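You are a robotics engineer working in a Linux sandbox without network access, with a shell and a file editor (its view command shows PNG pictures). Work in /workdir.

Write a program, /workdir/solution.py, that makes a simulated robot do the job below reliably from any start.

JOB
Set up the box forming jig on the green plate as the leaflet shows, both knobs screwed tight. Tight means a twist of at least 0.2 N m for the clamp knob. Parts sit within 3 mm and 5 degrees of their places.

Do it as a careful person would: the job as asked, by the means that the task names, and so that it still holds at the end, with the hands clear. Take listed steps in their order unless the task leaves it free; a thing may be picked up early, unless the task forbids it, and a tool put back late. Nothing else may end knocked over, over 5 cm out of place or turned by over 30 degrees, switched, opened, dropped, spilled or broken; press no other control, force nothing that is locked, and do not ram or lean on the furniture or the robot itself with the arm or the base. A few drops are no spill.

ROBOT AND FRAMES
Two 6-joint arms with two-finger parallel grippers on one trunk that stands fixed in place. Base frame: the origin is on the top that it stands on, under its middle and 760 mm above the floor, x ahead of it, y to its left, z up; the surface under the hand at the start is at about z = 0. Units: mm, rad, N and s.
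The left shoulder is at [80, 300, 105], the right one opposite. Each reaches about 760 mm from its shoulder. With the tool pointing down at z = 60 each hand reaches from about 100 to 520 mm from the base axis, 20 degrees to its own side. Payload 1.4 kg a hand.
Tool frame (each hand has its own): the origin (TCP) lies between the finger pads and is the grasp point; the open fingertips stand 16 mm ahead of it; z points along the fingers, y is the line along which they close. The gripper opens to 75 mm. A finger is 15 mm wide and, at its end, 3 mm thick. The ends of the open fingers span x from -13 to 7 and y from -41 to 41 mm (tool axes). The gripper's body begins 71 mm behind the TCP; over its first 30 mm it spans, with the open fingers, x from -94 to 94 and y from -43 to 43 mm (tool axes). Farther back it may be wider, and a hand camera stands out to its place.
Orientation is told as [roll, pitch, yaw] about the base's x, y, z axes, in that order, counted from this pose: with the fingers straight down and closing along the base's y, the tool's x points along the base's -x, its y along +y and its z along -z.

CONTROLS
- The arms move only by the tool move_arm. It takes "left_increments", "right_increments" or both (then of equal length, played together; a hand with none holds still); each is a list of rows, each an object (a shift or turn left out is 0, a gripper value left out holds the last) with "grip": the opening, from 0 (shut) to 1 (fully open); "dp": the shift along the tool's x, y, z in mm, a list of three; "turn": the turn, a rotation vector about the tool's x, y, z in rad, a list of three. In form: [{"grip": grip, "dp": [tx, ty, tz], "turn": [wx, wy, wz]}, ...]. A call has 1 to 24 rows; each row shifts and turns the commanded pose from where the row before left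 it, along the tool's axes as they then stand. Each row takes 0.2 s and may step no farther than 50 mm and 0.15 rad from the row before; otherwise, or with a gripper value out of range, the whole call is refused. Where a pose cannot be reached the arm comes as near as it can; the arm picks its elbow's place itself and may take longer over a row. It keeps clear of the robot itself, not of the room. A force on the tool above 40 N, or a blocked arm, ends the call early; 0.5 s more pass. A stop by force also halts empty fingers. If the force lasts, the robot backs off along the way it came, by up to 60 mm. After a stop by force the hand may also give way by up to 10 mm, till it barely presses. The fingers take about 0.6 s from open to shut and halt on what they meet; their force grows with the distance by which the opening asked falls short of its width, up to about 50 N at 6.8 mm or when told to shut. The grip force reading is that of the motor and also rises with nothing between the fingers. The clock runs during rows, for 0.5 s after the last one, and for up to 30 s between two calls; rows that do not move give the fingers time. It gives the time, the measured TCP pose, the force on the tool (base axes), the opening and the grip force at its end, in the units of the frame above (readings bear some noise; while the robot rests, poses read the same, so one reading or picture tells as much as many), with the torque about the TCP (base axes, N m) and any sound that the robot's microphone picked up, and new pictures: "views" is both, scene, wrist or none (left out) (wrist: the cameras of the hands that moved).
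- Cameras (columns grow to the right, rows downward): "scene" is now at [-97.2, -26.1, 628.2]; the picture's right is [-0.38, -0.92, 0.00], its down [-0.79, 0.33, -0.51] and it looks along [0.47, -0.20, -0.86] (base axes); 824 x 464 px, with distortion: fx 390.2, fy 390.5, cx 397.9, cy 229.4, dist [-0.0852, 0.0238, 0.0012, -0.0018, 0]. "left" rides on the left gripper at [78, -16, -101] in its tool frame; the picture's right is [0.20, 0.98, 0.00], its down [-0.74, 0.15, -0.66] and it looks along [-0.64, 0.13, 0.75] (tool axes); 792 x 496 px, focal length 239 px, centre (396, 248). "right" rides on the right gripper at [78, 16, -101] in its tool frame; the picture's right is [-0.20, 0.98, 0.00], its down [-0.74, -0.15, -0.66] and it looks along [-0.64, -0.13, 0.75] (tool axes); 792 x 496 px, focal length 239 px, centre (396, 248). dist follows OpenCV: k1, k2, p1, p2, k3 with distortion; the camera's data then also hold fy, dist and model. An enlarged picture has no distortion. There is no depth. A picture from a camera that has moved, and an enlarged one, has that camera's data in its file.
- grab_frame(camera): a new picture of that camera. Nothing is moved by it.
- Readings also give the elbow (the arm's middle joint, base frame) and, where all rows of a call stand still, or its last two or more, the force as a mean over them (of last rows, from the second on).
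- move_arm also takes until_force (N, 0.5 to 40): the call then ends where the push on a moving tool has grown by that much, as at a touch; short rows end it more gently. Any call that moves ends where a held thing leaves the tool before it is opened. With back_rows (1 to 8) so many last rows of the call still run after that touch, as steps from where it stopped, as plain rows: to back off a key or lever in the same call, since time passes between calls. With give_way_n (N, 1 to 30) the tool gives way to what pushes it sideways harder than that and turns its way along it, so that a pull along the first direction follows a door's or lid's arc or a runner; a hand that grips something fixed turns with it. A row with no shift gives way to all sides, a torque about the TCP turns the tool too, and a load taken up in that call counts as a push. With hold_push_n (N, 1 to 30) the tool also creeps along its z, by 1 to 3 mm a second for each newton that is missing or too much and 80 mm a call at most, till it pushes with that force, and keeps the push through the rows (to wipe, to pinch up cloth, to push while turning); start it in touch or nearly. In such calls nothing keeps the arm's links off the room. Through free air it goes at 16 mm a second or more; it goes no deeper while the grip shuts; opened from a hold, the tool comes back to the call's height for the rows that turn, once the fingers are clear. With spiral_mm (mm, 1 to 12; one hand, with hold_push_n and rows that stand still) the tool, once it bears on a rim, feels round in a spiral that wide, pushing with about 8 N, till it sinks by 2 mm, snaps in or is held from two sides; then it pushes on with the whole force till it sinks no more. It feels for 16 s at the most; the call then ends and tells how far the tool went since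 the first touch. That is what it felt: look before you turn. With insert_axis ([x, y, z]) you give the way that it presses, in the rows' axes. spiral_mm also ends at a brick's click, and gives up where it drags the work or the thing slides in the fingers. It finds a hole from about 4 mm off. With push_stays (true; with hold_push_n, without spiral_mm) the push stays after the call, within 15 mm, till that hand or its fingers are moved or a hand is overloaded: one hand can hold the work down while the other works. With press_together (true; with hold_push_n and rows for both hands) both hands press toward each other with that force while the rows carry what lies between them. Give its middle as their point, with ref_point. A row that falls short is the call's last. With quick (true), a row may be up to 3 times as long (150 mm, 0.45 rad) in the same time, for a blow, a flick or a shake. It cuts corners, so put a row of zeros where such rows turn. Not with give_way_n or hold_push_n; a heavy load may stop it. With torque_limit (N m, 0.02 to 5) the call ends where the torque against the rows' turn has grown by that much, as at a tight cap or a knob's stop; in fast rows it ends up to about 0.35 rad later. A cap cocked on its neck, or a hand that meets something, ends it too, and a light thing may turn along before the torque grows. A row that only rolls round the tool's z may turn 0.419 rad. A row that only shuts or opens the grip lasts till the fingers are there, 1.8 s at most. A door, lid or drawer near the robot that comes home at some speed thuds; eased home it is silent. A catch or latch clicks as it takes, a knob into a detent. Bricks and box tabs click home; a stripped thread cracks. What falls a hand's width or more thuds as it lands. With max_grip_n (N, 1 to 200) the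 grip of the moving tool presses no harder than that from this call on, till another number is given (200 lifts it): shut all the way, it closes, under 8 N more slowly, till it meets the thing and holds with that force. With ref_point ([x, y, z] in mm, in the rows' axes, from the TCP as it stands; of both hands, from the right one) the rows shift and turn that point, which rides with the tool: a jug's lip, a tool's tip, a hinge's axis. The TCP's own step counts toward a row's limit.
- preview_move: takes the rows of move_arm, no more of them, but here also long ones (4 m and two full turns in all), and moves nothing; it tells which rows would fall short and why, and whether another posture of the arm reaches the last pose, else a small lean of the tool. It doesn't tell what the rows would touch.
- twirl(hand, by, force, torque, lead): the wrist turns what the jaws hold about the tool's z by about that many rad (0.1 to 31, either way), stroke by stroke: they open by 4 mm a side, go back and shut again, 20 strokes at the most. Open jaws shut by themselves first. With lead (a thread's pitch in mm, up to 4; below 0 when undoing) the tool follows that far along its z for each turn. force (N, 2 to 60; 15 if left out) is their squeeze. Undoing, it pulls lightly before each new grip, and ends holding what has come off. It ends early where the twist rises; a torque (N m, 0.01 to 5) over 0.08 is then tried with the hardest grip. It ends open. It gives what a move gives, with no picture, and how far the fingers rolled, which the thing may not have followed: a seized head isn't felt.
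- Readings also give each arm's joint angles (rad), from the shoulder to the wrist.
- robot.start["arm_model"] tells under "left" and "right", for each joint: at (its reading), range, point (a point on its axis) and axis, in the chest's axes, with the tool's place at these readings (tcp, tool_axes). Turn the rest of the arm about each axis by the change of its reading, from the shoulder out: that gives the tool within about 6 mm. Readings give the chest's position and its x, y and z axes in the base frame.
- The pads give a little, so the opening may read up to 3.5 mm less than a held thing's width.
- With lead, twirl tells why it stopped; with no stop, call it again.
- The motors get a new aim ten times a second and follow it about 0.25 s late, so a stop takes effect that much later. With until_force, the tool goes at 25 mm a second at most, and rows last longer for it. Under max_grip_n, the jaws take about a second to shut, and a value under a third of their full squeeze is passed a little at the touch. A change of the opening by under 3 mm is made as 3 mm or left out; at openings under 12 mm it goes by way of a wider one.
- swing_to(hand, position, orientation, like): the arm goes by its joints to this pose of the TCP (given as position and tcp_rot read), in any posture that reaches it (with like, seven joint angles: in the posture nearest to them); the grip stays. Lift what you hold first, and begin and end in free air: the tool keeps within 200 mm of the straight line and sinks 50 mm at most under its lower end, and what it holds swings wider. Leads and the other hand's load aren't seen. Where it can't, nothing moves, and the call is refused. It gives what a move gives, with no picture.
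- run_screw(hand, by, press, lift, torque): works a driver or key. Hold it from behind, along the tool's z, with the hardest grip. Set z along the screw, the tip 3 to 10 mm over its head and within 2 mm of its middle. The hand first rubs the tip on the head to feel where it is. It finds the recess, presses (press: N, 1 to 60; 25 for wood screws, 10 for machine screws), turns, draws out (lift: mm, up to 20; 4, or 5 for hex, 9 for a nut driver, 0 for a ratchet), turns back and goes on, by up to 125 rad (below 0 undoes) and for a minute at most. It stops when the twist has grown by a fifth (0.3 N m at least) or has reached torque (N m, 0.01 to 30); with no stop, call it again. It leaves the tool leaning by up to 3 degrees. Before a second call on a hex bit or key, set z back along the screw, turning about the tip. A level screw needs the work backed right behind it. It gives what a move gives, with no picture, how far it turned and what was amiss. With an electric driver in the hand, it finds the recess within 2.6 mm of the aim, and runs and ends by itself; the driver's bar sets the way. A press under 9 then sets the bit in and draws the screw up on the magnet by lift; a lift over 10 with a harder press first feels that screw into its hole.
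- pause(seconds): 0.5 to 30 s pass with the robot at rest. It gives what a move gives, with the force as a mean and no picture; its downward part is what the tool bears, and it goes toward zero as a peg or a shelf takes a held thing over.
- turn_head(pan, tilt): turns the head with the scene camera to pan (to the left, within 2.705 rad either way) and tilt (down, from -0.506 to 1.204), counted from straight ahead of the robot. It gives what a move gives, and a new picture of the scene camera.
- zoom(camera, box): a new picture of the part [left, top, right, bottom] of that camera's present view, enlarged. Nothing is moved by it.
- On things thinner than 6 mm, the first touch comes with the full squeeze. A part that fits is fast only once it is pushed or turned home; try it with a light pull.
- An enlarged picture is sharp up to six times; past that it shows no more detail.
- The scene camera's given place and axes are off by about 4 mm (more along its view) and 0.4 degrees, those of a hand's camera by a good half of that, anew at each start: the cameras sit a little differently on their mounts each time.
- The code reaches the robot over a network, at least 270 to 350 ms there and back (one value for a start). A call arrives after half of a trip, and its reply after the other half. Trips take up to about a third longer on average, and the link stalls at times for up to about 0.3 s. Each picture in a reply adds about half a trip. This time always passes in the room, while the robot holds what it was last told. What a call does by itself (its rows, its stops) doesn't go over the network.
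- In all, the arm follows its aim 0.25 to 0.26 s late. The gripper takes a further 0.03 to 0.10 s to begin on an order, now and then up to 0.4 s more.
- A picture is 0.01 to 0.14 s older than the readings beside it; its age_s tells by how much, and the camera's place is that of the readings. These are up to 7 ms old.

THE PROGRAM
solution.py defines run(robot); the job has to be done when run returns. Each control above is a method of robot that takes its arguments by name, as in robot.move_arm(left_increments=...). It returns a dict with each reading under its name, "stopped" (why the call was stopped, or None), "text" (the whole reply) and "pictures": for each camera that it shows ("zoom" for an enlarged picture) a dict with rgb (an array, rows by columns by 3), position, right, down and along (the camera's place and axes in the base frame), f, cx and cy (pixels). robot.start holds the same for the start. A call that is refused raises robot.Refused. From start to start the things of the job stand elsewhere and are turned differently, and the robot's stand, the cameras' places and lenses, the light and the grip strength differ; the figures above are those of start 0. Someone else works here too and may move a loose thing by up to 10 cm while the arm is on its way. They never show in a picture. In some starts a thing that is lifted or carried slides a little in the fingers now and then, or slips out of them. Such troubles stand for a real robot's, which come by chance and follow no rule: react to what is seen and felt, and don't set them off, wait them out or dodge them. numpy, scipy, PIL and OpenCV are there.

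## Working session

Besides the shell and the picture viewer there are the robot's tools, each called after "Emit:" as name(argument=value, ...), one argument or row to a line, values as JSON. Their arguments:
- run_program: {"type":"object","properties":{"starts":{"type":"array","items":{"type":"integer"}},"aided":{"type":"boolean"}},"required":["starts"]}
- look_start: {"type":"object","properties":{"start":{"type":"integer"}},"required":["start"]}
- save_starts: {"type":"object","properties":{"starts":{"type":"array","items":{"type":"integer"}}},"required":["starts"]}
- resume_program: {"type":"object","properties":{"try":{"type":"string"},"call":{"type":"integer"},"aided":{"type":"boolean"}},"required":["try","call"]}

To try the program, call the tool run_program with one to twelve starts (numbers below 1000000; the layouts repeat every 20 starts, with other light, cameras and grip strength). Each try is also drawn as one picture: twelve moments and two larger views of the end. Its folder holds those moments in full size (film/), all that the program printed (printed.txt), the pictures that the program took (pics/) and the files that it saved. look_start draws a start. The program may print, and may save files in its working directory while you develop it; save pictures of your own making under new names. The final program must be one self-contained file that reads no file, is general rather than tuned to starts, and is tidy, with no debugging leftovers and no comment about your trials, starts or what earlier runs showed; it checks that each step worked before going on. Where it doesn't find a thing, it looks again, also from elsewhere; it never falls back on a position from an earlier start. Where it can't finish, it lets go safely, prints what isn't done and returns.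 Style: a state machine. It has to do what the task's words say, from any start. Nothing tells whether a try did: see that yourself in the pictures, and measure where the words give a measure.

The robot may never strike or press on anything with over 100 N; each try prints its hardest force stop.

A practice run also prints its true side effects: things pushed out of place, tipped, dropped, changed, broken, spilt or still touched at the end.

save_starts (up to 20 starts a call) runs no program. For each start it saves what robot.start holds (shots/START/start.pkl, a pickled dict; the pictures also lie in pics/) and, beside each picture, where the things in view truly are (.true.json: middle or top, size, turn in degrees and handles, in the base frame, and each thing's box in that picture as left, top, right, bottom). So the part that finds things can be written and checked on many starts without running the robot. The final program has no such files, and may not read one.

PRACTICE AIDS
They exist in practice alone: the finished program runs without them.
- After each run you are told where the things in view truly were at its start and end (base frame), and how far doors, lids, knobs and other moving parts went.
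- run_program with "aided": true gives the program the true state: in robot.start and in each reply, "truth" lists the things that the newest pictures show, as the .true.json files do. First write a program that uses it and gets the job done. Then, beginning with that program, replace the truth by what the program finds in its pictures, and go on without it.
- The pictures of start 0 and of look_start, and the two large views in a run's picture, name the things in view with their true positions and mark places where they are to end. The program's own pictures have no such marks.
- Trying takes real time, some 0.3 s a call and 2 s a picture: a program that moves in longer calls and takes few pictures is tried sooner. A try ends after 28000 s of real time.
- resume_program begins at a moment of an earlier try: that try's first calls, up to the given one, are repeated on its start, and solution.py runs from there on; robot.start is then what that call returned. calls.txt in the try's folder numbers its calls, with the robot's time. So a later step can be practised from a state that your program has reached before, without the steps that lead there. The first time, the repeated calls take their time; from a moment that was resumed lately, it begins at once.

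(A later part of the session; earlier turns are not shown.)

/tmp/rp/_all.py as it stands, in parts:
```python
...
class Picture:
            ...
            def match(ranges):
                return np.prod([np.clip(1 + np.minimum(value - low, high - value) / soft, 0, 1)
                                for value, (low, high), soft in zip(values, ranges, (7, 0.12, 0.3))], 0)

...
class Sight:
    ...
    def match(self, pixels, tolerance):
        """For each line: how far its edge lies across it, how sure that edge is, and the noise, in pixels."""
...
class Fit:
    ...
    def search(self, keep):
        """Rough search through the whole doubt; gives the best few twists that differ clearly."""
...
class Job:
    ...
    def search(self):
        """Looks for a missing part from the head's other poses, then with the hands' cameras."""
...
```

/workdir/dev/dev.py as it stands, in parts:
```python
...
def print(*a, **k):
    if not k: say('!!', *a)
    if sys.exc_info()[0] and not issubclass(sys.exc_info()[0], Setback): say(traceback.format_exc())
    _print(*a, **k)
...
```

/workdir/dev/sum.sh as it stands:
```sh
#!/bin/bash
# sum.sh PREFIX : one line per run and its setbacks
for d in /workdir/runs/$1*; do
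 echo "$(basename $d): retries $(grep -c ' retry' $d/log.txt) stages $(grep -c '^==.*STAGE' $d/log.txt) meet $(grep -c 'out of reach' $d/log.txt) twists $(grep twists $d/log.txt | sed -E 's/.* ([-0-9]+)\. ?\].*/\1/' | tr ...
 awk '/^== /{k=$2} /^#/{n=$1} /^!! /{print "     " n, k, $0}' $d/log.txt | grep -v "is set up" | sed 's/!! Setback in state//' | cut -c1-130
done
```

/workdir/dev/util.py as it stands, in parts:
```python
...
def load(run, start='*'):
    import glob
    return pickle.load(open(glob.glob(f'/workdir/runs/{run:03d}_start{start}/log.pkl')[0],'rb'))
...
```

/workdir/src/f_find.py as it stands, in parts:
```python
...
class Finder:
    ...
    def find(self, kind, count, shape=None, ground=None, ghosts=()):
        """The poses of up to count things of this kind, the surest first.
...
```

Emit:
run_program(
  starts=[124,131,120,123,130,133,137,122],
)

```text
start 124: the program ran to its end; ended at 1081 s after 589 calls; force stops 0; side effects: none; picture: runs/025_start124/film.png
truly, at the start (base frame, mm): jig plate middle [246.0, -69.0, 19.0], turned 9.0 degrees; corner block middle [208.0, 248.0, 23.0], turned -126.0 degrees; corner block middle [180.0, 137.0, 21.0], turned -107.0 degrees; corner block middle [286.0, 240.0, 23.0], turned -151.0 degrees; corner block middle [263.0, 134.0, 23.0], turned -5.0 degrees; side fence middle [344.0, 185.0, 20.0], turned -90.0 degrees; side fence middle [397.0, 185.0, 20.0], turned -90.0 degrees; former block middle [394.0, -303.0, 33.0], turned -19.0 degrees; creasing stick middle [213.0, -347.0, 59.0], turned -90.0 degrees; clamp knob middle [213.0, -241.0, 19.0], turned -90.0 degrees; clamp knob middle [239.0, -287.0, 19.0], turned 167.0 degrees; front wall middle [392.0, 358.0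, 20.0], turned to 13.0 degrees (shut 90.0, open 0.0); far front hook tab middle [405.0, 350.0, 12.0], turned to -0.0 degrees (shut 90.0, open 0.0); far front hook tab middle [476.0, 292.0, 26.0], turned to 20.0 degrees (shut 90.0, open 0.0); near lid corner tab middle [393.0, 349.0, 3.0], turned to 0.0 degrees (shut 90.0, open 0.0); near lid corner tab middle [384.0, 345.0, 2.0], turned to 0.0 degrees (shut 90.0, open 0.0)
truly, at the end (base frame, mm): jig plate middle [246.0, -69.0, 19.0], turned 9.0 degrees; corner block middle [341.0, -107.0, 23.0], turned -81.0 degrees; corner block middle [153.0, -31.0, 23.0], turned 99.0 degrees; corner block middle [168.0, -134.0, 23.0], turned -171.0 degrees; corner block middle [325.0, -4.0, 23.0], turned 9.0 degrees; side fence middle [236.0, 1.0, 20.0], turned 9.0 degrees; side fence middle [258.0, -140.0, 20.0], turned -171.0 degrees; former block middle [246.0, -69.0, 33.0], turned 9.0 degrees; creasing stick middle [368.0, -50.0, 59.0], turned 6.0 degrees; clamp knob middle [257.0, -139.0, 42.0], turned 138.0 degrees; clamp knob middle [235.0, 1.0, 42.0], turned 58.0 degrees; yellow t-shirt middle [78.0, 694.0, 32.0], its own corners (two of the hem, then the upper outer ends) [[-1.0, 689.0, 1.0], [71.0, 699.0, 1.0], [127.0, 596.0, 1.0], [23.0, 771.0, 1.0]], the middle of its top edge [161.0, 672.0, 5.0], 20% lying open; far lid corner tab middle [251.0, 525.0, 1.0], turned to 0.0 degrees (shut 90.0, open 0.0); far lid corner tab middle [269.0, 531.0, 4.0], turned to 0.0 degrees (shut 90.0, open 0.0); near front hook tab middle [266.0, 516.0, 13.0], turned to -0.0 degrees (shut 90.0, open 0.0); far lid corner tab middle [280.0, 541.0, 5.0], turned to 0.0 degrees (shut 90.0, open 0.0)
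truly, parts that move: front wall turns from 90 (shut) to 0 (open) degrees: 13 at the start, 13 to 13 on the way, 13 at the end; far front hook tab turns from 90 (shut) to 0 (open) degrees: -0 at the start, -0 to -0 on the way, -0 at the end; far front hook tab turns from 90 (shut) to 0 (open) degrees: 20 at the start, 20 to 20 on the way, 20 at the end; near lid corner tab turns from 90 (shut) to 0 (open) degrees: 0 at the start, 0 to 0 on the way, 0 at the end; near lid corner tab turns from 90 (shut) to 0 (open) degrees: 0 at the start, 0 to 0 on the way, 0 at the end; far lid side flap turns from 90 (shut) to 0 (open) degrees: 88.7 at the start, -0 to 88.7 on the way, 88.7 at the end; near lid side flap turns from 90 (shut) to 0 (open) degrees: 88.7 at the start, 88.7 to 88.7 on the way, 88.7 at the end; far lid corner tab turns from 90 (shut) to 0 (open) degrees: 0 at the start, 0 to 0 on the way, 0 at the end
Setback in state grip: the part has left the hand (injected)
Setback in state carry: the part has left the hand (injected)
The jig is set up.

start 131: the program ran to its end; ended at 931 s after 494 calls; force stops 0; side effects: none; picture: runs/025_start131/film.png
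truly, at the start (base frame, mm): jig plate middle [243.0, -157.0, 19.0], turned -96.0 degrees; corner block middle [219.0, 141.0, 23.0], turned 82.0 degrees; corner block middle [214.0, 34.0, 23.0], turned 171.0 degrees; corner block middle [286.0, 121.0, 23.0], turned 0.0 degrees; corner block middle [290.0, 32.0, 23.0], turned -177.0 degrees; side fence middle [344.0, 85.0, 20.0], turned -90.0 degrees; side fence middle [397.0, 85.0, 20.0], turned -90.0 degrees; former block middle [333.0, -395.0, 33.0], turned 0.0 degrees; creasing stick middle [213.0, -447.0, 59.0], turned -90.0 degrees; clamp knob middle [213.0, -341.0, 19.0], turned -90.0 degrees; front wall middle [392.0, 258.0, 20.0], turned to 13.0 degrees (shut 90.0, open 0.0); front wall middle [372.0, 312.0, 14.0], turned to -0.0 degrees (shut 90.0, open 0.0); box blank middle [442.0, 318.0, 16.0], turned -130.0 degrees; near lid corner tab middle [393.0, 249.0, 3.0], turned to 0.0 degrees (shut 90.0, open 0.0); near lid corner tab middle [384.0, 245.0, 2.0], turned to 0.0 degrees (shut 90.0, open 0.0); near front hook tab middle [314.0, 328.0, 30.0], turned to 36.0 degrees (shut 90.0, open 0.0)
truly, at the end (base frame, mm): jig plate middle [243.0, -157.0, 19.0], turned -96.0 degrees; corner block middle [182.0, -237.0, 23.0], turned 174.0 degrees; corner block middle [200.0, -66.0, 23.0], turned 84.0 degrees; corner block middle [304.0, -76.0, 23.0], turned -7.0 degrees; corner block middle [286.0, -249.0, 23.0], turned -96.0 degrees; side fence middle [314.0, -164.0, 20.0], turned -96.0 degrees; side fence middle [173.0, -150.0, 20.0], turned -96.0 degrees; former block middle [243.0, -158.0, 33.0], turned 84.0 degrees; creasing stick middle [231.0, -279.0, 59.0], turned -129.0 degrees; clamp knob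 middle [172.0, -150.0, 42.0], turned -29.0 degrees; clamp knob middle [314.0, -164.0, 42.0], turned -147.0 degrees; yellow t-shirt middle [78.0, 594.0, 32.0], its own corners (two of the hem, then the upper outer ends) [[-1.0, 589.0, 1.0], [71.0, 599.0, 1.0], [127.0, 496.0, 1.0], [23.0, 671.0, 1.0]], the middle of its top edge [161.0, 572.0, 5.0], 20% lying open; charging plug middle [158.0, -537.0, 4.0], turned -154.0 degrees; far lid corner tab middle [251.0, 425.0, 1.0], turned to 0.0 degrees (shut 90.0, open 0.0); far lid corner tab middle [280.0, 441.0, 5.0], turned to 0.0 degrees (shut 90.0, open 0.0); far lid corner tab middle [269.0, 431.0, 4.0], turned to 0.0 degrees (shut 90.0, open 0.0)
truly, parts that move: front wall turns from 90 (shut) to 0 (open) degrees: 13 at the start, 13 to 13 on the way, 13 at the end; front wall turns from 90 (shut) to 0 (open) degrees: -0 at the start, -0 to -0 on the way, -0 at the end; near lid corner tab turns from 90 (shut) to 0 (open) degrees: 0 at the start, 0 to 0 on the way, 0 at the end; near lid corner tab turns from 90 (shut) to 0 (open) degrees: 0 at the start, 0 to 0 on the way, 0 at the end; near front hook tab turns from 90 (shut) to 0 (open) degrees: 36 at the start, 36 to 36 on the way, 36 at the end; far lid side flap turns from 90 (shut) to 0 (open) degrees: 88.7 at the start, 88.7 to 88.7 on the way, 88.7 at the end; box lid turns from 0 (shut) to 150 (open) degrees: 2.5 at the start, 2.5 to 2.5 on the way, 2.5 at the end; far lid corner tab turns from 90 (shut) to 0 (open) degrees: 0 at the start, 0 to 0 on the way, 0 at the end
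Setback in state grip: the part has left the hand (injected)
Setback in state carry: the part has left the hand (injected)
The jig is set up.

start 120: the program ran to its end; ended at 1033 s after 542 calls; force stops 0; side effects: none; picture: runs/025_start120/film.png
truly, at the start (base frame, mm): jig plate middle [242.0, -34.0, 19.0], turned 162.0 degrees; corner block middle [220.0, 221.0, 23.0], turned -90.0 degrees; corner block middle [220.0, 149.0, 23.0], turned -90.0 degrees; corner block middle [286.0, 221.0, 23.0], turned 0.0 degrees; corner block middle [286.0, 149.0, 23.0], turned -90.0 degrees; side fence middle [344.0, 185.0, 20.0], turned -90.0 degrees; side fence middle [397.0, 185.0, 20.0], turned -90.0 degrees; former block middle [379.0, -310.0, 34.0], turned 83.0 degrees; creasing stick middle [213.0, -347.0, 59.0], turned -90.0 degrees; clamp knob middle [213.0, -241.0, 19.0], turned -90.0 degrees; clamp knob middle [261.0, -307.0, 19.0], turned 19.0 degrees; front wall middle [392.0, 358.0, 20.0], turned to 13.0 degrees (shut 90.0, open 0.0); far front hook tab middle [405.0, 350.0, 12.0], turned to -0.0 degrees (shut 90.0, open 0.0); far front hook tab middle [476.0, 292.0, 26.0], turned to 20.0 degrees (shut 90.0, open 0.0); near lid corner tab middle [393.0, 349.0, 3.0], turned to 0.0 degrees (shut 90.0, open 0.0); near lid corner tab middle [384.0, 345.0, 2.0], turned to 0.0 degrees (shut 90.0, open 0.0)
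truly, at the end (base frame, mm): jig plate middle [242.0, -34.0, 19.0], turned 162.0 degrees; corner block middle [340.0, -11.0, 23.0], turned -18.0 degrees; corner block middle [308.0, -111.0, 23.0], turned -109.0 degrees; corner block middle [176.0, 43.0, 23.0], turned 71.0 degrees; corner block middle [142.0, -56.0, 23.0], turned 162.0 degrees; side fence middle [265.0, 33.0, 20.0], turned 162.0 degrees; side fence middle [219.0, -101.0, 20.0], turned -18.0 degrees; former block middle [241.0, -33.0, 33.0], turned -18.0 degrees; creasing stick middle [125.0, 6.0, 59.0], turned 4.0 degrees; clamp knob middle [219.0, -101.0, 42.0], turned -51.0 degrees; clamp knob middle [264.0, 34.0, 43.0], turned 100.0 degrees; yellow t-shirt middle [78.0, 694.0, 32.0], its own corners (two of the hem, then the upper outer ends) [[-1.0, 689.0, 1.0], [71.0, 699.0, 1.0], [127.0, 596.0, 1.0], [23.0, 771.0, 1.0]], the middle of its top edge [161.0, 672.0, 5.0], 20% lying open; far lid corner tab middle [251.0, 525.0, 1.0], turned to 0.0 degrees (shut 90.0, open 0.0); far lid corner tab middle [269.0, 531.0, 4.0], turned to 0.0 degrees (shut 90.0, open 0.0); near front hook tab middle [266.0, 516.0, 13.0], turned to -0.0 degrees (shut 90.0, open 0.0); far lid corner tab middle [280.0, 541.0, 5.0], turned to 0.0 degrees (shut 90.0, open 0.0)
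truly, parts that move: front wall turns from 90 (shut) to 0 (open) degrees: 13 at the start, 13 to 13 on the way, 13 at the end; far front hook tab turns from 90 (shut) to 0 (open) degrees: -0 at the start, -0 to -0 on the way, -0 at the end; far front hook tab turns from 90 (shut) to 0 (open) degrees: 20 at the start, 20 to 20 on the way, 20 at the end; near lid corner tab turns from 90 (shut) to 0 (open) degrees: 0 at the start, 0 to 0 on the way, 0 at the end; near lid corner tab turns from 90 (shut) to 0 (open) degrees: 0 at the start, 0 to 0 on the way, 0 at the end; far lid side flap turns from 90 (shut) to 0 (open) degrees: 88.7 at the start, -0 to 88.7 on the way, 88.7 at the end; near lid side flap turns from 90 (shut) to 0 (open) degrees: 88.7 at the start, 88.7 to 88.7 on the way, 88.7 at the end; far lid corner tab turns from 90 (shut) to 0 (open) degrees: 0 at the start, 0 to 0 on the way, 0 at the end
Setback in state carry: the part has left the hand (injected)
Setback in state grip: the part has left the hand (injected)
The jig is set up.

start 123: the program ran to its end; ended at 1010 s after 536 calls; force stops 0; side effects: none; picture: runs/025_start123/film.png
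truly, at the start (base frame, mm): jig plate middle [261.0, -58.0, 19.0], turned -176.0 degrees; corner block middle [201.0, 228.0, 23.0], turned -88.0 degrees; corner block middle [189.0, 151.0, 23.0], turned 126.0 degrees; corner block middle [286.0, 221.0, 23.0], turned 0.0 degrees; corner block middle [286.0, 149.0, 23.0], turned -90.0 degrees; side fence middle [344.0, 185.0, 20.0], turned -90.0 degrees; side fence middle [397.0, 185.0, 20.0], turned -90.0 degrees; former block middle [333.0, -353.0, 34.0], turned -79.0 degrees; creasing stick middle [212.0, -350.0, 59.0], turned -87.0 degrees; clamp knob middle [236.0, -229.0, 19.0], turned -143.0 degrees; clamp knob middle [384.0, -225.0, 19.0], turned -163.0 degrees; front wall middle [392.0, 358.0, 20.0], turned to 13.0 degrees (shut 90.0, open 0.0); far front hook tab middle [405.0, 350.0, 12.0], turned to -0.0 degrees (shut 90.0, open 0.0); far front hook tab middle [476.0, 292.0, 26.0], turned to 20.0 degrees (shut 90.0, open 0.0); near lid corner tab middle [393.0, 349.0, 3.0], turned to 0.0 degrees (shut 90.0, open 0.0); near lid corner tab middle [384.0, 345.0, 2.0], turned to 0.0 degrees (shut 90.0, open 0.0)
truly, at the end (base frame, mm): jig plate middle [261.0, -58.0, 19.0], turned -176.0 degrees; corner block middle [345.0, -1.0, 23.0], turned 5.0 degrees; corner block middle [170.0, -12.0, 23.0], turned 94.0 degrees; corner block middle [178.0, -116.0, 23.0], turned -176.0 degrees; corner block middle [352.0, -104.0, 23.0], turned -87.0 degrees; side fence middle [256.0, 12.0, 20.0], turned 4.0 degrees; side fence middle [266.0, -128.0, 20.0], turned 4.0 degrees; former block middle [261.0, -57.0, 33.0], turned -176.0 degrees; creasing stick middle [138.0, -66.0, 59.0], turned 90.0 degrees; clamp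 knob middle [256.0, 13.0, 42.0], turned 116.0 degrees; clamp knob middle [266.0, -129.0, 43.0], turned 111.0 degrees; yellow t-shirt middle [78.0, 694.0, 32.0], its own corners (two of the hem, then the upper outer ends) [[-1.0, 689.0, 1.0], [71.0, 699.0, 1.0], [127.0, 596.0, 1.0], [23.0, 771.0, 1.0]], the middle of its top edge [161.0, 672.0, 5.0], 20% lying open; far lid corner tab middle [251.0, 525.0, 1.0], turned to 0.0 degrees (shut 90.0, open 0.0); far lid corner tab middle [269.0, 531.0, 4.0], turned to 0.0 degrees (shut 90.0, open 0.0); charging plug middle [158.0, -437.0, 4.0], turned -154.0 degrees; near front hook tab middle [266.0, 516.0, 13.0], turned to -0.0 degrees (shut 90.0, open 0.0)
truly, parts that move: front wall turns from 90 (shut) to 0 (open) degrees: 13 at the start, -0.1 to 13 on the way, -0.1 at the end; far front hook tab turns from 90 (shut) to 0 (open) degrees: -0 at the start, -0 to -0 on the way, -0 at the end; far front hook tab turns from 90 (shut) to 0 (open) degrees: 20 at the start, 20 to 20 on the way, 20 at the end; near lid corner tab turns from 90 (shut) to 0 (open) degrees: 0 at the start, 0 to 0 on the way, 0 at the end; near lid corner tab turns from 90 (shut) to 0 (open) degrees: 0 at the start, 0 to 0 on the way, 0 at the end; far lid side flap turns from 90 (shut) to 0 (open) degrees: 88.7 at the start, 0 to 88.7 on the way, 0 at the end; near lid side flap turns from 90 (shut) to 0 (open) degrees: 88.7 at the start, 88.7 to 88.7 on the way, 88.7 at the end; far lid corner tab turns from 90 (shut) to 0 (open) degrees: 0 at the start, 0 to 0 on the way, 0 at the end
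Setback in state grip: the part has left the hand (injected)
Setback in state carry: the part has left the hand (injected)
The jig is set up.

start 130: the program ran to its end; ended at 1057 s after 554 calls; force stops 0; side effects: none; picture: runs/025_start130/film.png
truly, at the start (base frame, mm): jig plate middle [245.0, -131.0, 19.0], turned 12.0 degrees; corner block middle [223.0, 105.0, 23.0], turned -4.0 degrees; corner block middle [187.0, 28.0, 22.0], turned 90.0 degrees; corner block middle [286.0, 121.0, 23.0], turned 0.0 degrees; corner block middle [286.0, 49.0, 23.0], turned -90.0 degrees; side fence middle [344.0, 85.0, 20.0], turned -90.0 degrees; side fence middle [397.0, 85.0, 20.0], turned -90.0 degrees; former block middle [422.0, -379.0, 33.0], turned -8.0 degrees; creasing stick middle [213.0, -447.0, 59.0], turned -90.0 degrees; clamp knob middle [213.0, -341.0, 19.0], turned -90.0 degrees; front wall middle [392.0, 258.0, 20.0], turned to 13.0 degrees (shut 90.0, open 0.0); front wall middle [372.0, 312.0, 14.0], turned to -0.0 degrees (shut 90.0, open 0.0); box blank middle [442.0, 318.0, 16.0], turned -130.0 degrees; far front hook tab middle [405.0, 250.0, 12.0], turned to -0.0 degrees (shut 90.0, open 0.0); near lid corner tab middle [387.0, 260.0, 4.0], turned to 0.0 degrees (shut 90.0, open 0.0); near front hook tab middle [314.0, 328.0, 30.0], turned to 36.0 degrees (shut 90.0, open 0.0)
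truly, at the end (base frame, mm): jig plate middle [245.0, -131.0, 19.0], turned 12.0 degrees; corner block middle [170.0, -200.0, 23.0], turned -169.0 degrees; corner block middle [150.0, -97.0, 23.0], turned 100.0 degrees; corner block middle [320.0, -63.0, 23.0], turned 13.0 degrees; corner block middle [341.0, -164.0, 23.0], turned -79.0 degrees; side fence middle [231.0, -61.0, 20.0], turned -168.0 degrees; side fence middle [259.0, -200.0, 20.0], turned -168.0 degrees; former block middle [244.0, -131.0, 33.0], turned 12.0 degrees; creasing stick middle [366.0, -106.0, 59.0], turned -68.0 degrees; clamp knob middle [259.0, -200.0, 42.0], turned -163.0 degrees; clamp knob middle [231.0, -61.0, 42.0], turned -128.0 degrees; yellow t-shirt middle [78.0, 594.0, 32.0], its own corners (two of the hem, then the upper outer ends) [[-1.0, 589.0, 1.0], [71.0, 599.0, 1.0], [127.0, 496.0, 1.0], [23.0, 671.0, 1.0]], the middle of its top edge [161.0, 572.0, 5.0], 20% lying open; charging plug middle [158.0, -537.0, 4.0], turned -154.0 degrees; far lid corner tab middle [251.0, 425.0, 1.0], turned to 0.0 degrees (shut 90.0, open 0.0); far lid corner tab middle [280.0, 441.0, 5.0], turned to 0.0 degrees (shut 90.0, open 0.0); far lid corner tab middle [269.0, 431.0, 4.0], turned to 0.0 degrees (shut 90.0, open 0.0)
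truly, parts that move: front wall turns from 90 (shut) to 0 (open) degrees: 13 at the start, 13 to 13 on the way, 13 at the end; front wall turns from 90 (shut) to 0 (open) degrees: -0 at the start, -0 to -0 on the way, -0 at the end; far front hook tab turns from 90 (shut) to 0 (open) degrees: -0 at the start, -0 to 20 on the way, 20 at the end; near lid corner tab turns from 90 (shut) to 0 (open) degrees: 0 at the start, 0 to 0 on the way, 0 at the end; near front hook tab turns from 90 (shut) to 0 (open) degrees: 36 at the start, -0 to 36 on the way, -0 at the end; far lid side flap turns from 90 (shut) to 0 (open) degrees: 88.7 at the start, -0 to 88.7 on the way, 88.7 at the end; box lid turns from 0 (shut) to 150 (open) degrees: 2.5 at the start, 2.5 to 2.5 on the way, 2.5 at the end; near end wall turns from 90 (shut) to 0 (open) degrees: -0 at the start, -0 to -0 on the way, -0 at the end
Setback in state grip: the part has left the hand (injected)
Setback in state carry: the part has left the hand (injected)
The jig is set up.

start 133: the program ran to its end; ended at 1025 s after 539 calls; force stops 0; side effects: none; picture: runs/025_start133/film.png
truly, at the start (base frame, mm): jig plate middle [237.0, -143.0, 19.0], turned 1.0 degrees; corner block middle [191.0, 150.0, 24.0], turned 169.0 degrees; corner block middle [185.0, 54.0, 22.0], turned 61.0 degrees; corner block middle [286.0, 121.0, 23.0], turned 0.0 degrees; corner block middle [286.0, 49.0, 23.0], turned -90.0 degrees; side fence middle [344.0, 85.0, 20.0], turned -90.0 degrees; side fence middle [397.0, 85.0, 20.0], turned -90.0 degrees; former block middle [361.0, -414.0, 34.0], turned 59.0 degrees; creasing stick middle [213.0, -447.0, 59.0], turned -90.0 degrees; clamp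 knob middle [213.0, -341.0, 19.0], turned -90.0 degrees; front wall middle [392.0, 258.0, 20.0], turned to 13.0 degrees (shut 90.0, open 0.0); front wall middle [372.0, 312.0, 14.0], turned to -0.0 degrees (shut 90.0, open 0.0); box blank middle [442.0, 318.0, 16.0], turned -130.0 degrees; far front hook tab middle [405.0, 250.0, 12.0], turned to -0.0 degrees (shut 90.0, open 0.0); near lid corner tab middle [387.0, 260.0, 4.0], turned to 0.0 degrees (shut 90.0, open 0.0); near lid corner tab middle [393.0, 249.0, 3.0], turned to 0.0 degrees (shut 90.0, open 0.0)
truly, at the end (base frame, mm): jig plate middle [237.0, -143.0, 19.0], turned 1.0 degrees; corner block middle [151.0, -196.0, 23.0], turned -178.0 degrees; corner block middle [322.0, -89.0, 23.0], turned 2.0 degrees; corner block middle [325.0, -192.0, 23.0], turned -89.0 degrees; corner block middle [148.0, -92.0, 23.0], turned 91.0 degrees; side fence middle [238.0, -214.0, 20.0], turned -178.0 degrees; side fence middle [236.0, -72.0, 20.0], turned 1.0 degrees; former block middle [237.0, -143.0, 33.0], turned 2.0 degrees; creasing stick middle [360.0, -139.0, 59.0], turned -2.0 degrees; clamp knob middle [239.0, -214.0, 42.0], turned -112.0 degrees; clamp knob middle [235.0, -72.0, 42.0], turned -124.0 degrees; yellow t-shirt middle [78.0, 594.0, 32.0], its own corners (two of the hem, then the upper outer ends) [[-1.0, 589.0, 1.0], [71.0, 599.0, 1.0], [127.0, 496.0, 1.0], [23.0, 671.0, 1.0]], the middle of its top edge [161.0, 572.0, 5.0], 20% lying open; far lid corner tab middle [251.0, 425.0, 1.0], turned to 0.0 degrees (shut 90.0, open 0.0); far lid corner tab middle [280.0, 441.0, 5.0], turned to 0.0 degrees (shut 90.0, open 0.0); far lid corner tab middle [269.0, 431.0, 4.0], turned to 0.0 degrees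 (shut 90.0, open 0.0); near end wall middle [321.0, 469.0, 14.0], turned to -0.0 degrees (shut 90.0, open 0.0)
truly, parts that move: front wall turns from 90 (shut) to 0 (open) degrees: 13 at the start, 13 to 13 on the way, 13 at the end; front wall turns from 90 (shut) to 0 (open) degrees: -0 at the start, -0 to -0 on the way, -0 at the end; far front hook tab turns from 90 (shut) to 0 (open) degrees: -0 at the start, -0 to 20 on the way, 20 at the end; near lid corner tab turns from 90 (shut) to 0 (open) degrees: 0 at the start, 0 to 0 on the way, 0 at the end; near lid corner tab turns from 90 (shut) to 0 (open) degrees: 0 at the start, 0 to 0 on the way, 0 at the end; near lid side flap turns from 90 (shut) to 0 (open) degrees: 88.7 at the start, 88.7 to 88.7 on the way, 88.7 at the end; far lid side flap turns from 90 (shut) to 0 (open) degrees: 88.7 at the start, 88.7 to 88.7 on the way, 88.7 at the end; far lid corner tab turns from 90 (shut) to 0 (open) degrees: 0 at the start, 0 to 0 on the way, 0 at the end
Setback in state carry: the part has left the hand (injected)
Setback in state grip: the part has left the hand (injected)
The jig is set up.

start 137: the program ran to its end; ended at 1254 s after 677 calls; force stops 0; side effects: none; picture: runs/025_start137/film.png
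truly, at the start (base frame, mm): jig plate middle [290.0, -55.0, 19.0], turned -90.0 degrees; corner block middle [220.0, 221.0, 23.0], turned -90.0 degrees; corner block middle [220.0, 149.0, 23.0], turned -90.0 degrees; corner block middle [286.0, 221.0, 23.0], turned 0.0 degrees; corner block middle [286.0, 149.0, 23.0], turned -90.0 degrees; side fence middle [344.0, 185.0, 20.0], turned -90.0 degrees; side fence middle [397.0, 185.0, 20.0], turned -90.0 degrees; former block middle [362.0, -338.0, 34.0], turned 108.0 degrees; creasing stick middle [213.0, -347.0, 59.0], turned -90.0 degrees; clamp knob middle [177.0, -228.0, 14.0], turned 87.0 degrees; clamp knob middle [253.0, -311.0, 19.0], turned 94.0 degrees; front wall middle [392.0, 358.0, 20.0], turned to 13.0 degrees (shut 90.0, open 0.0); far front hook tab middle [405.0, 350.0, 12.0], turned to -0.0 degrees (shut 90.0, open 0.0); far front hook tab middle [476.0, 292.0, 26.0], turned to 20.0 degrees (shut 90.0, open 0.0); near lid corner tab middle [393.0, 349.0, 3.0], turned to 0.0 degrees (shut 90.0, open 0.0); near lid corner tab middle [384.0, 345.0, 2.0], turned to 0.0 degrees (shut 90.0, open 0.0)
truly, at the end (base frame, mm): jig plate middle [290.0, -55.0, 19.0], turned -90.0 degrees; corner block middle [341.0, 32.0, 23.0], turned 0.0 degrees; corner block middle [342.0, -141.0, 23.0], turned -90.0 degrees; corner block middle [239.0, 32.0, 23.0], turned 90.0 degrees; corner block middle [238.0, -142.0, 23.0], turned 180.0 degrees; side fence middle [219.0, -56.0, 20.0], turned -90.0 degrees; side fence middle [362.0, -56.0, 20.0], turned -90.0 degrees; former block middle [289.0, -54.0, 33.0], turned -90.0 degrees; creasing stick middle [289.0, -178.0, 59.0], turned -92.0 degrees; clamp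 knob middle [361.0, -55.0, 42.0], turned 114.0 degrees; clamp knob middle [219.0, -55.0, 42.0], turned 113.0 degrees; far lid corner tab middle [251.0, 525.0, 1.0], turned to 0.0 degrees (shut 90.0, open 0.0); far lid corner tab middle [269.0, 531.0, 4.0], turned to 0.0 degrees (shut 90.0, open 0.0); far lid corner tab middle [280.0, 541.0, 5.0], turned to 0.0 degrees (shut 90.0, open 0.0); near front hook tab middle [266.0, 516.0, 13.0], turned to -0.0 degrees (shut 90.0, open 0.0); far lid corner tab middle [256.0, 509.0, 2.0], turned to -0.0 degrees (shut 90.0, open 0.0)
truly, parts that move: front wall turns from 90 (shut) to 0 (open) degrees: 13 at the start, 13 to 13 on the way, 13 at the end; far front hook tab turns from 90 (shut) to 0 (open) degrees: -0 at the start, -0 to -0 on the way, -0 at the end; far front hook tab turns from 90 (shut) to 0 (open) degrees: 20 at the start, 20 to 20 on the way, 20 at the end; near lid corner tab turns from 90 (shut) to 0 (open) degrees: 0 at the start, 0 to 0 on the way, 0 at the end; near lid corner tab turns from 90 (shut) to 0 (open) degrees: 0 at the start, 0 to 0 on the way, 0 at the end; far lid side flap turns from 90 (shut) to 0 (open) degrees: 88.7 at the start, -0 to 88.7 on the way, 88.7 at the end; near lid side flap turns from 90 (shut) to 0 (open) degrees: 88.7 at the start, 88.7 to 88.7 on the way, 88.7 at the end; far lid corner tab turns from 90 (shut) to 0 (open) degrees: 0 at the start, 0 to 0 on the way, 0 at the end
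Setback in state carry: the part has left the right hand
Setback in state grip: the part has left the hand (injected)
Setback in state carry: the part has left the hand (injected)
The jig is set up.

start 122: the program ran to its end; ended at 1167 s after 619 calls; force stops 0; side effects: none; picture: runs/025_start122/film.png
truly, at the start (base frame, mm): jig plate middle [290.0, -155.0, 19.0], turned -90.0 degrees; corner block middle [220.0, 121.0, 23.0], turned -90.0 degrees; corner block middle [216.0, 37.0, 23.0], turned -131.0 degrees; corner block middle [286.0, 121.0, 23.0], turned 0.0 degrees; corner block middle [286.0, 49.0, 23.0], turned -90.0 degrees; side fence middle [344.0, 85.0, 20.0], turned -90.0 degrees; side fence middle [397.0, 85.0, 20.0], turned -90.0 degrees; former block middle [376.0, -470.0, 34.0], turned 61.0 degrees; creasing stick middle [213.0, -447.0, 59.0], turned -90.0 degrees; clamp knob middle [213.0, -341.0, 19.0], turned -90.0 degrees; front wall middle [392.0, 258.0, 20.0], turned to 13.0 degrees (shut 90.0, open 0.0); front wall middle [372.0, 312.0, 14.0], turned to -0.0 degrees (shut 90.0, open 0.0); box blank middle [442.0, 318.0, 16.0], turned -130.0 degrees; near lid corner tab middle [393.0, 249.0, 3.0], turned to 0.0 degrees (shut 90.0, open 0.0); near front hook tab middle [314.0, 328.0, 30.0], turned to 36.0 degrees (shut 90.0, open 0.0); near lid corner tab middle [384.0, 245.0, 2.0], turned to 0.0 degrees (shut 90.0, open 0.0)
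truly, at the end (base frame, mm): jig plate middle [290.0, -155.0, 19.0], turned -90.0 degrees; corner block middle [239.0, -241.0, 23.0], turned -180.0 degrees; corner block middle [342.0, -68.0, 23.0], turned 0.0 degrees; corner block middle [238.0, -69.0, 23.0], turned 89.0 degrees; corner block middle [342.0, -242.0, 23.0], turned -90.0 degrees; side fence middle [220.0, -155.0, 20.0], turned -90.0 degrees; side fence middle [362.0, -155.0, 20.0], turned -90.0 degrees; former block middle [290.0, -155.0, 33.0], turned -90.0 degrees; creasing stick middle [291.0, -278.0, 59.0], turned -137.0 degrees; clamp knob middle [361.0, -155.0, 42.0], turned 82.0 degrees; clamp knob middle [219.0, -155.0, 42.0], turned -33.0 degrees; yellow t-shirt middle [78.0, 594.0, 32.0], its own corners (two of the hem, then the upper outer ends) [[-1.0, 589.0, 1.0], [71.0, 599.0, 1.0], [127.0, 496.0, 1.0], [23.0, 671.0, 1.0]], the middle of its top edge [161.0, 572.0, 5.0], 20% lying open; far lid corner tab middle [251.0, 425.0, 1.0], turned to 0.0 degrees (shut 90.0, open 0.0); far lid corner tab middle [280.0, 441.0, 5.0], turned to 0.0 degrees (shut 90.0, open 0.0); far lid corner tab middle [269.0, 431.0, 4.0], turned to 0.0 degrees (shut 90.0, open 0.0); near end wall middle [321.0, 469.0, 14.0], turned to -0.0 degrees (shut 90.0, open 0.0)
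truly, parts that move: front wall turns from 90 (shut) to 0 (open) degrees: 13 at the start, 13 to 13 on the way, 13 at the end; front wall turns from 90 (shut) to 0 (open) degrees: -0 at the start, -0 to -0 on the way, -0 at the end; near lid corner tab turns from 90 (shut) to 0 (open) degrees: 0 at the start, 0 to 0 on the way, 0 at the end; near front hook tab turns from 90 (shut) to 0 (open) degrees: 36 at the start, -0 to 36 on the way, -0 at the end; near lid corner tab turns from 90 (shut) to 0 (open) degrees: 0 at the start, 0 to 0 on the way, 0 at the end; far lid side flap turns from 90 (shut) to 0 (open) degrees: 88.7 at the start, 0 to 88.7 on the way, 88.7 at the end; box lid turns from 0 (shut) to 150 (open) degrees: 2.5 at the start, 2.5 to 2.5 on the way, 2.5 at the end; far lid corner tab turns from 90 (shut) to 0 (open) degrees: 0 at the start, 0 to 0 on the way, 0 at the end
Setback in state carry: the part has left the hand (injected)
Setback in state grip: the part has left the hand (injected)
The jig is set up.
```

```bash
cd /workdir && cp -r src src_v025 && dev/sum.sh 025 | cut -c1-150; for d in runs/025*; do echo $d $(grep -A9 'centre' $d/log.txt | grep -E ' off |seat|height' | sed -E 's/.*(off|seat|height)/\1/' | cut -c1-24 | tr '\n' '|'); done | cut -c1-220; grep -c search runs/025*/log.txt
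```

```text
025_start120: retries 0 stages 0 meet 0 twists 42 40  end t=1031 calls 542
     #128 fence !! INJECTED drop of fence at [313.4 115.9  79. ]
     #128 fence  carry: the part has left the hand (injected)
     #207 knob !! INJECTED drop of knob at [ 209.8 -236.2   66.7]
     #207 knob  grip: the part has left the hand (injected)
025_start122: retries 0 stages 2 meet 0 twists 38 46  end t=1165 calls 619
     #197 knob !! INJECTED drop of knob at [ 217.5 -151.8   76.4]
     #197 knob  carry: the part has left the hand (injected)
     #530 former !! INJECTED drop of former at [ 375.7 -465.    82.9]
     #530 former  grip: the part has left the hand (injected)
025_start123: retries 1 stages 0 meet 0 twists 50 42  end t=1008 calls 536
     #149 fence !! INJECTED drop of fence at [348.7 182.   62.3]
     #149 fence  grip: the part has left the hand (injected)
     #501 stick !! INJECTED drop of stick at [145.2 -71.9 154.8]
     #501 stick  carry: the part has left the hand (injected)
025_start124: retries 2 stages 0 meet 0 twists 37 56  end t=1079 calls 589
     #490 former !! INJECTED drop of former at [ 387.1 -300.6   79.2]
     #490 former  grip: the part has left the hand (injected)
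     #517 former !! INJECTED drop of former at [ 363.6 -213.9  166. ]
     #517 former  carry: the part has left the hand (injected)
025_start130: retries 1 stages 0 meet 0 twists 40 42  end t=1055 calls 554
     #441 former !! INJECTED drop of former at [ 419.7 -376.2   81. ]
     #441 former  grip: the part has left the hand (injected)
     #469 former !! INJECTED drop of former at [ 245.2 -132.   204.7]
     #469 former  carry: the part has left the hand (injected)
025_start131: retries 0 stages 0 meet 0 twists 42 42  end t=929 calls 494
     #401 former !! INJECTED drop of former at [ 332.9 -395.8   80. ]
     #401 former  grip: the part has left the hand (injected)
     #450 stick !! INJECTED drop of stick at [ 231.7 -367.1  145. ]
     #450 stick  carry: the part has left the hand (injected)
025_start133: retries 0 stages 1 meet 0 twists 44 42  end t=1023 calls 539
     #29 block !! INJECTED drop of block at [ 330.  -155.1   78.2]
     #29 block  carry: the part has left the hand (injected)
     #224 knob !! INJECTED drop of knob at [ 204.8 -341.    65.4]
     #224 knob  grip: the part has left the hand (injected)
025_start137: retries 0 stages 3 meet 0 twists 42 46  end t=1252 calls 677
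     #50 block  carry: the part has left the right hand
     #197 knob !! INJECTED drop of knob at [ 245.4 -313.5   65.2]
     #197 knob  grip: the part has left the hand (injected)
     #597 stick !! INJECTED drop of stick at [ 255.4 -290.2  148.6]
     #597 stick  carry: the part has left the hand (injected)
runs/025_start120 off [ 0.6 -0.8 -0. -0.1|off [ 1.2 -0.8 -0.3 -0.4|off [-0.6 -0. -0.7 -0. |height -0.7 [3.1, 3.6, -|seat [-0.3 -0.3 -1.9 -1.|
runs/025_start122 off [ 1. -0.7 0.4 -0.1|off [ 0.1 1. -0.2 -0.4|off [-0.2 -0.4 1.5 0.4|off [ 0.5 -0.6 1.5 0.1|height 1.5 [-0.9, -0.4, |seat [ 0.6 -0.6 -1.6 0.|
runs/025_start123 off [ 1.8 -0.2 -0.4 -0.1|off [ 0.9 -0.6 0.3 -0.1|off [-0.1 0.3 1.8 0. |height 1.8 [0.0, -0.7, -|seat [-0.2 0.1 -2.2 -2.|
runs/025_start124 off [-0.1 0. -1.3 -0.3|height -1.3 [2.2, 1.6, -|seat [ 0.1 -0.1 -2.4 -2.|
runs/025_start130 off [-1. -0.1 -0.9 0.1|off [ 1.2 -0. 0.8 0.1|off [ 0.2 0.4 1. 0. |height 1.0 [1.4, 0.4, -2|seat [-0.3 -0.2 -2.4 -1.|
runs/025_start131 off [ 0.2 -0.4 0.4 -0.2|height 0.4 [0.4, 0.7, -0|seat [ 0.3 -0.3 -1.5 0.|
runs/025_start133 off [-0.3 -0.4 -0.1 -0.1|height -0.1 [-1.4, -1.3,|seat [-0.2 -0.7 -1.8 -1.|
runs/025_start137 off [-0.1 0.4 0.4 0.4|height 0.4 [3.2, 4.3, -1|seat [ 0. 0.4 -1.6 0.|
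runs/025_start120/log.txt:0
runs/025_start122/log.txt:1
runs/025_start123/log.txt:1
runs/025_start124/log.txt:0
runs/025_start130/log.txt:0
runs/025_start131/log.txt:0
runs/025_start133/log.txt:0
runs/025_start137/log.txt:0
```

View /workdir/runs/025_start137/film.png

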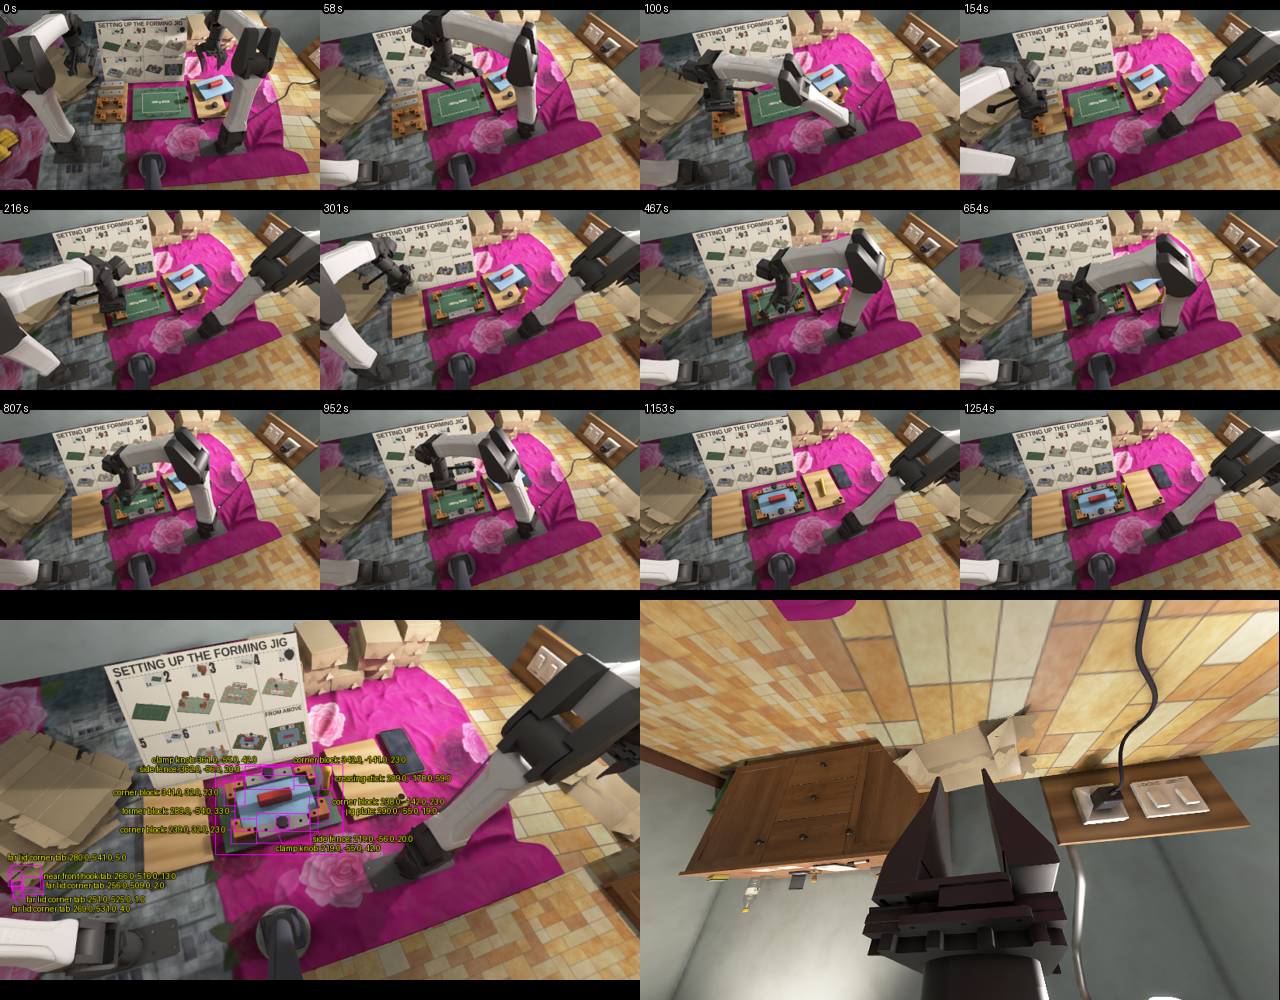

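```bash
cd /workdir && cat > /tmp/u9.py <<'E'
import glob,re,pickle,collections
C=collections.Counter()
for d in sorted(glob.glob('/workdir/runs/02[0-5]_*')):
    L=open(d+'/log.txt').read().split('\n')
    for i,l in enumerate(L):
        if re.match(r'#\d+ t=\d+ approach',l) and i+2<len(L):
            j=i+1
            while j<len(L) and not L[j].startswith('#'):
                if re.match(r'  s\d+',L[j]): print(d[-12:],L[i-1][:62],'->',L[j][L[j].find('|'):][:50] if '|' in L[j] else L[j][-20:]); break
                j+=1
    try: f=open(d+'/replies.pkl','rb')
    except: continue
    while True:
        try: n,name,k,r=pickle.load(f)
        except EOFError: break
        for q,v in r.items():
            if 'sound' in q or 'heard' in q: C[str(v)[:60]]+=1
        m=re.search(r'[^\n]*(thud|crack|click)[^\n]*',r.get('text',''))
        if m: C[m.group(0)[:80]]+=1
print(C)
E
python3 /tmp/u9.py | cut -c1-170 | tail -50
```

```text
/020_start66 == block right cost 0.5 w 44 steep 14 from [290.5  97.7   7.9] -> | block [242. 122.  28.] t129 q0.49 
/020_start66 == block left cost 0.6 w 44 steep 15 from [219.  199.2   7.9]  -> | block [245. 120.   7.] t1 q0.74 
/020_start75 == knob left cost 13.6 w 26 steep 36 from [330.5 153.6  22.6]  -> | knob [386. 173.  22.] t90 q0.45 
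/020_start75 == knob left cost 20.5 w 26 steep 32 from [385.6 173.5  22.4]  -> | knob [387. 177.  21.] t90 q0.45 
/020_start75 == knob left cost 20.6 w 26 steep 31 from [387.5 177.4  20.6]  -> | knob [351. 160.  34.] t90 q0.46 
/020_start75 == knob left cost 28.7 w 26 steep 6 from [321.4 171.6  28.3] t -> ] -89.8 MISSING knob
/020_start75 == knob left cost 15.8 w 26 steep 37 from [332.7 154.   19.8]  -> ] -89.8 MISSING knob
/021_start61 == block left cost 0.5 w 44 steep 14 from [286.8 150.6   7.3]  -> | block [272. 232.  18.] t83 q0.47 
/021_start61 == block left cost 0.7 w 44 steep 13 from [188.1 243.8   5.7]  -> | block [271. 225.   8.] t2 q0.44 
/021_start79 == block left cost 0.7 w 44 steep 3 from [282.5 116.3   8.1] t -> | block [226.  91.   7.] t1 q0.50 
023_start115 == knob right cost 40.7 w 26 steep 19 from [ 188.5 -349.6   16 -> | knob [ 188. -346.   16.] t90 q0.38 
023_start115 == knob right cost 37.9 w 20 steep 8 from [ 187.9 -345.8   15. -> ] -89.9 MISSING knob
023_start115 == knob right cost 0.6 w 26 steep 0 from [ 262.8 -111.7    7.4 -> | knob [ 264. -111.   14.] t22 q0.38 
023_start115 == knob left cost 23.2 w 26 steep 45 from [ 273.6 -111.2   21. -> ] -89.9 MISSING knob
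023_start118 == block left cost 0.6 w 44 steep 16 from [275.1 155.8   7.2]  -> | block [296. 113.   6.] t1 q0.68 MISSING knob
023_start118 == knob right cost 30.9 w 20 steep 16 from [ 186.9 -372.2   24 -> | knob [ 190. -388.   22.] t90 q0.44 
023_start135 == block left cost 0.7 w 44 steep 2 from [282.2 107.5   8.3] t ->  -90.2 MISSING block
024_start104 == block right cost 0.3 w 44 steep 12 from [182.7 140.    6.7] -> | block [130. 180.  -1.] t1 q0.65 
024_start104 == knob right cost 20.8 w 26 steep 31 from [ 255.1 -159.8   20 -> | knob [ 256. -172.   29.] t174 q0.34 
024_start104 == knob right cost 36.1 w 26 steep 24 from [ 255.6 -172.1   28 -> | knob [ 256. -171.    6.] t0 q0.52 
024_start104 == knob left cost 16.5 w 26 steep 25 from [382.8 286.   24.7]  -> . ] 8.6 MISSING knob
024_start104 == knob right cost 2.6 w 26 steep 0 from [232.2 -87.8   2.8] t -> . ] 8.6 MISSING knob
024_start104 == knob left cost 28.4 w 26 steep 6 from [327.7 280.5  16.7] t -> . ] 8.6 MISSING knob
024_start104 == knob right cost 23.4 w 26 steep 46 from [224.8 -77.1  18.7] -> | knob [ 106. -208.   26.] t158 q0.39 
024_start104 == knob left cost 28.9 w 26 steep 9 from [181.3 238.9  18.7] t -> . ] 8.7 MISSING knob
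024_start104 == knob left cost 18.7 w 26 steep 37 from [221.4 281.5  21.8]  -> . ] 8.7 MISSING knob
024_start111 == block left cost 45.8 w 30 steep 40 from [322.1 138.5  10.5] -> | block [287. 120.   5.] t1 q0.57 
025_start120 == block left cost 0.1 w 44 steep 1 from [285.7 224.2   8.1] t -> | block [297. 153.   7.] t1 q0.59 
Counter({'thud': 2, 'heard: thud': 2})
```

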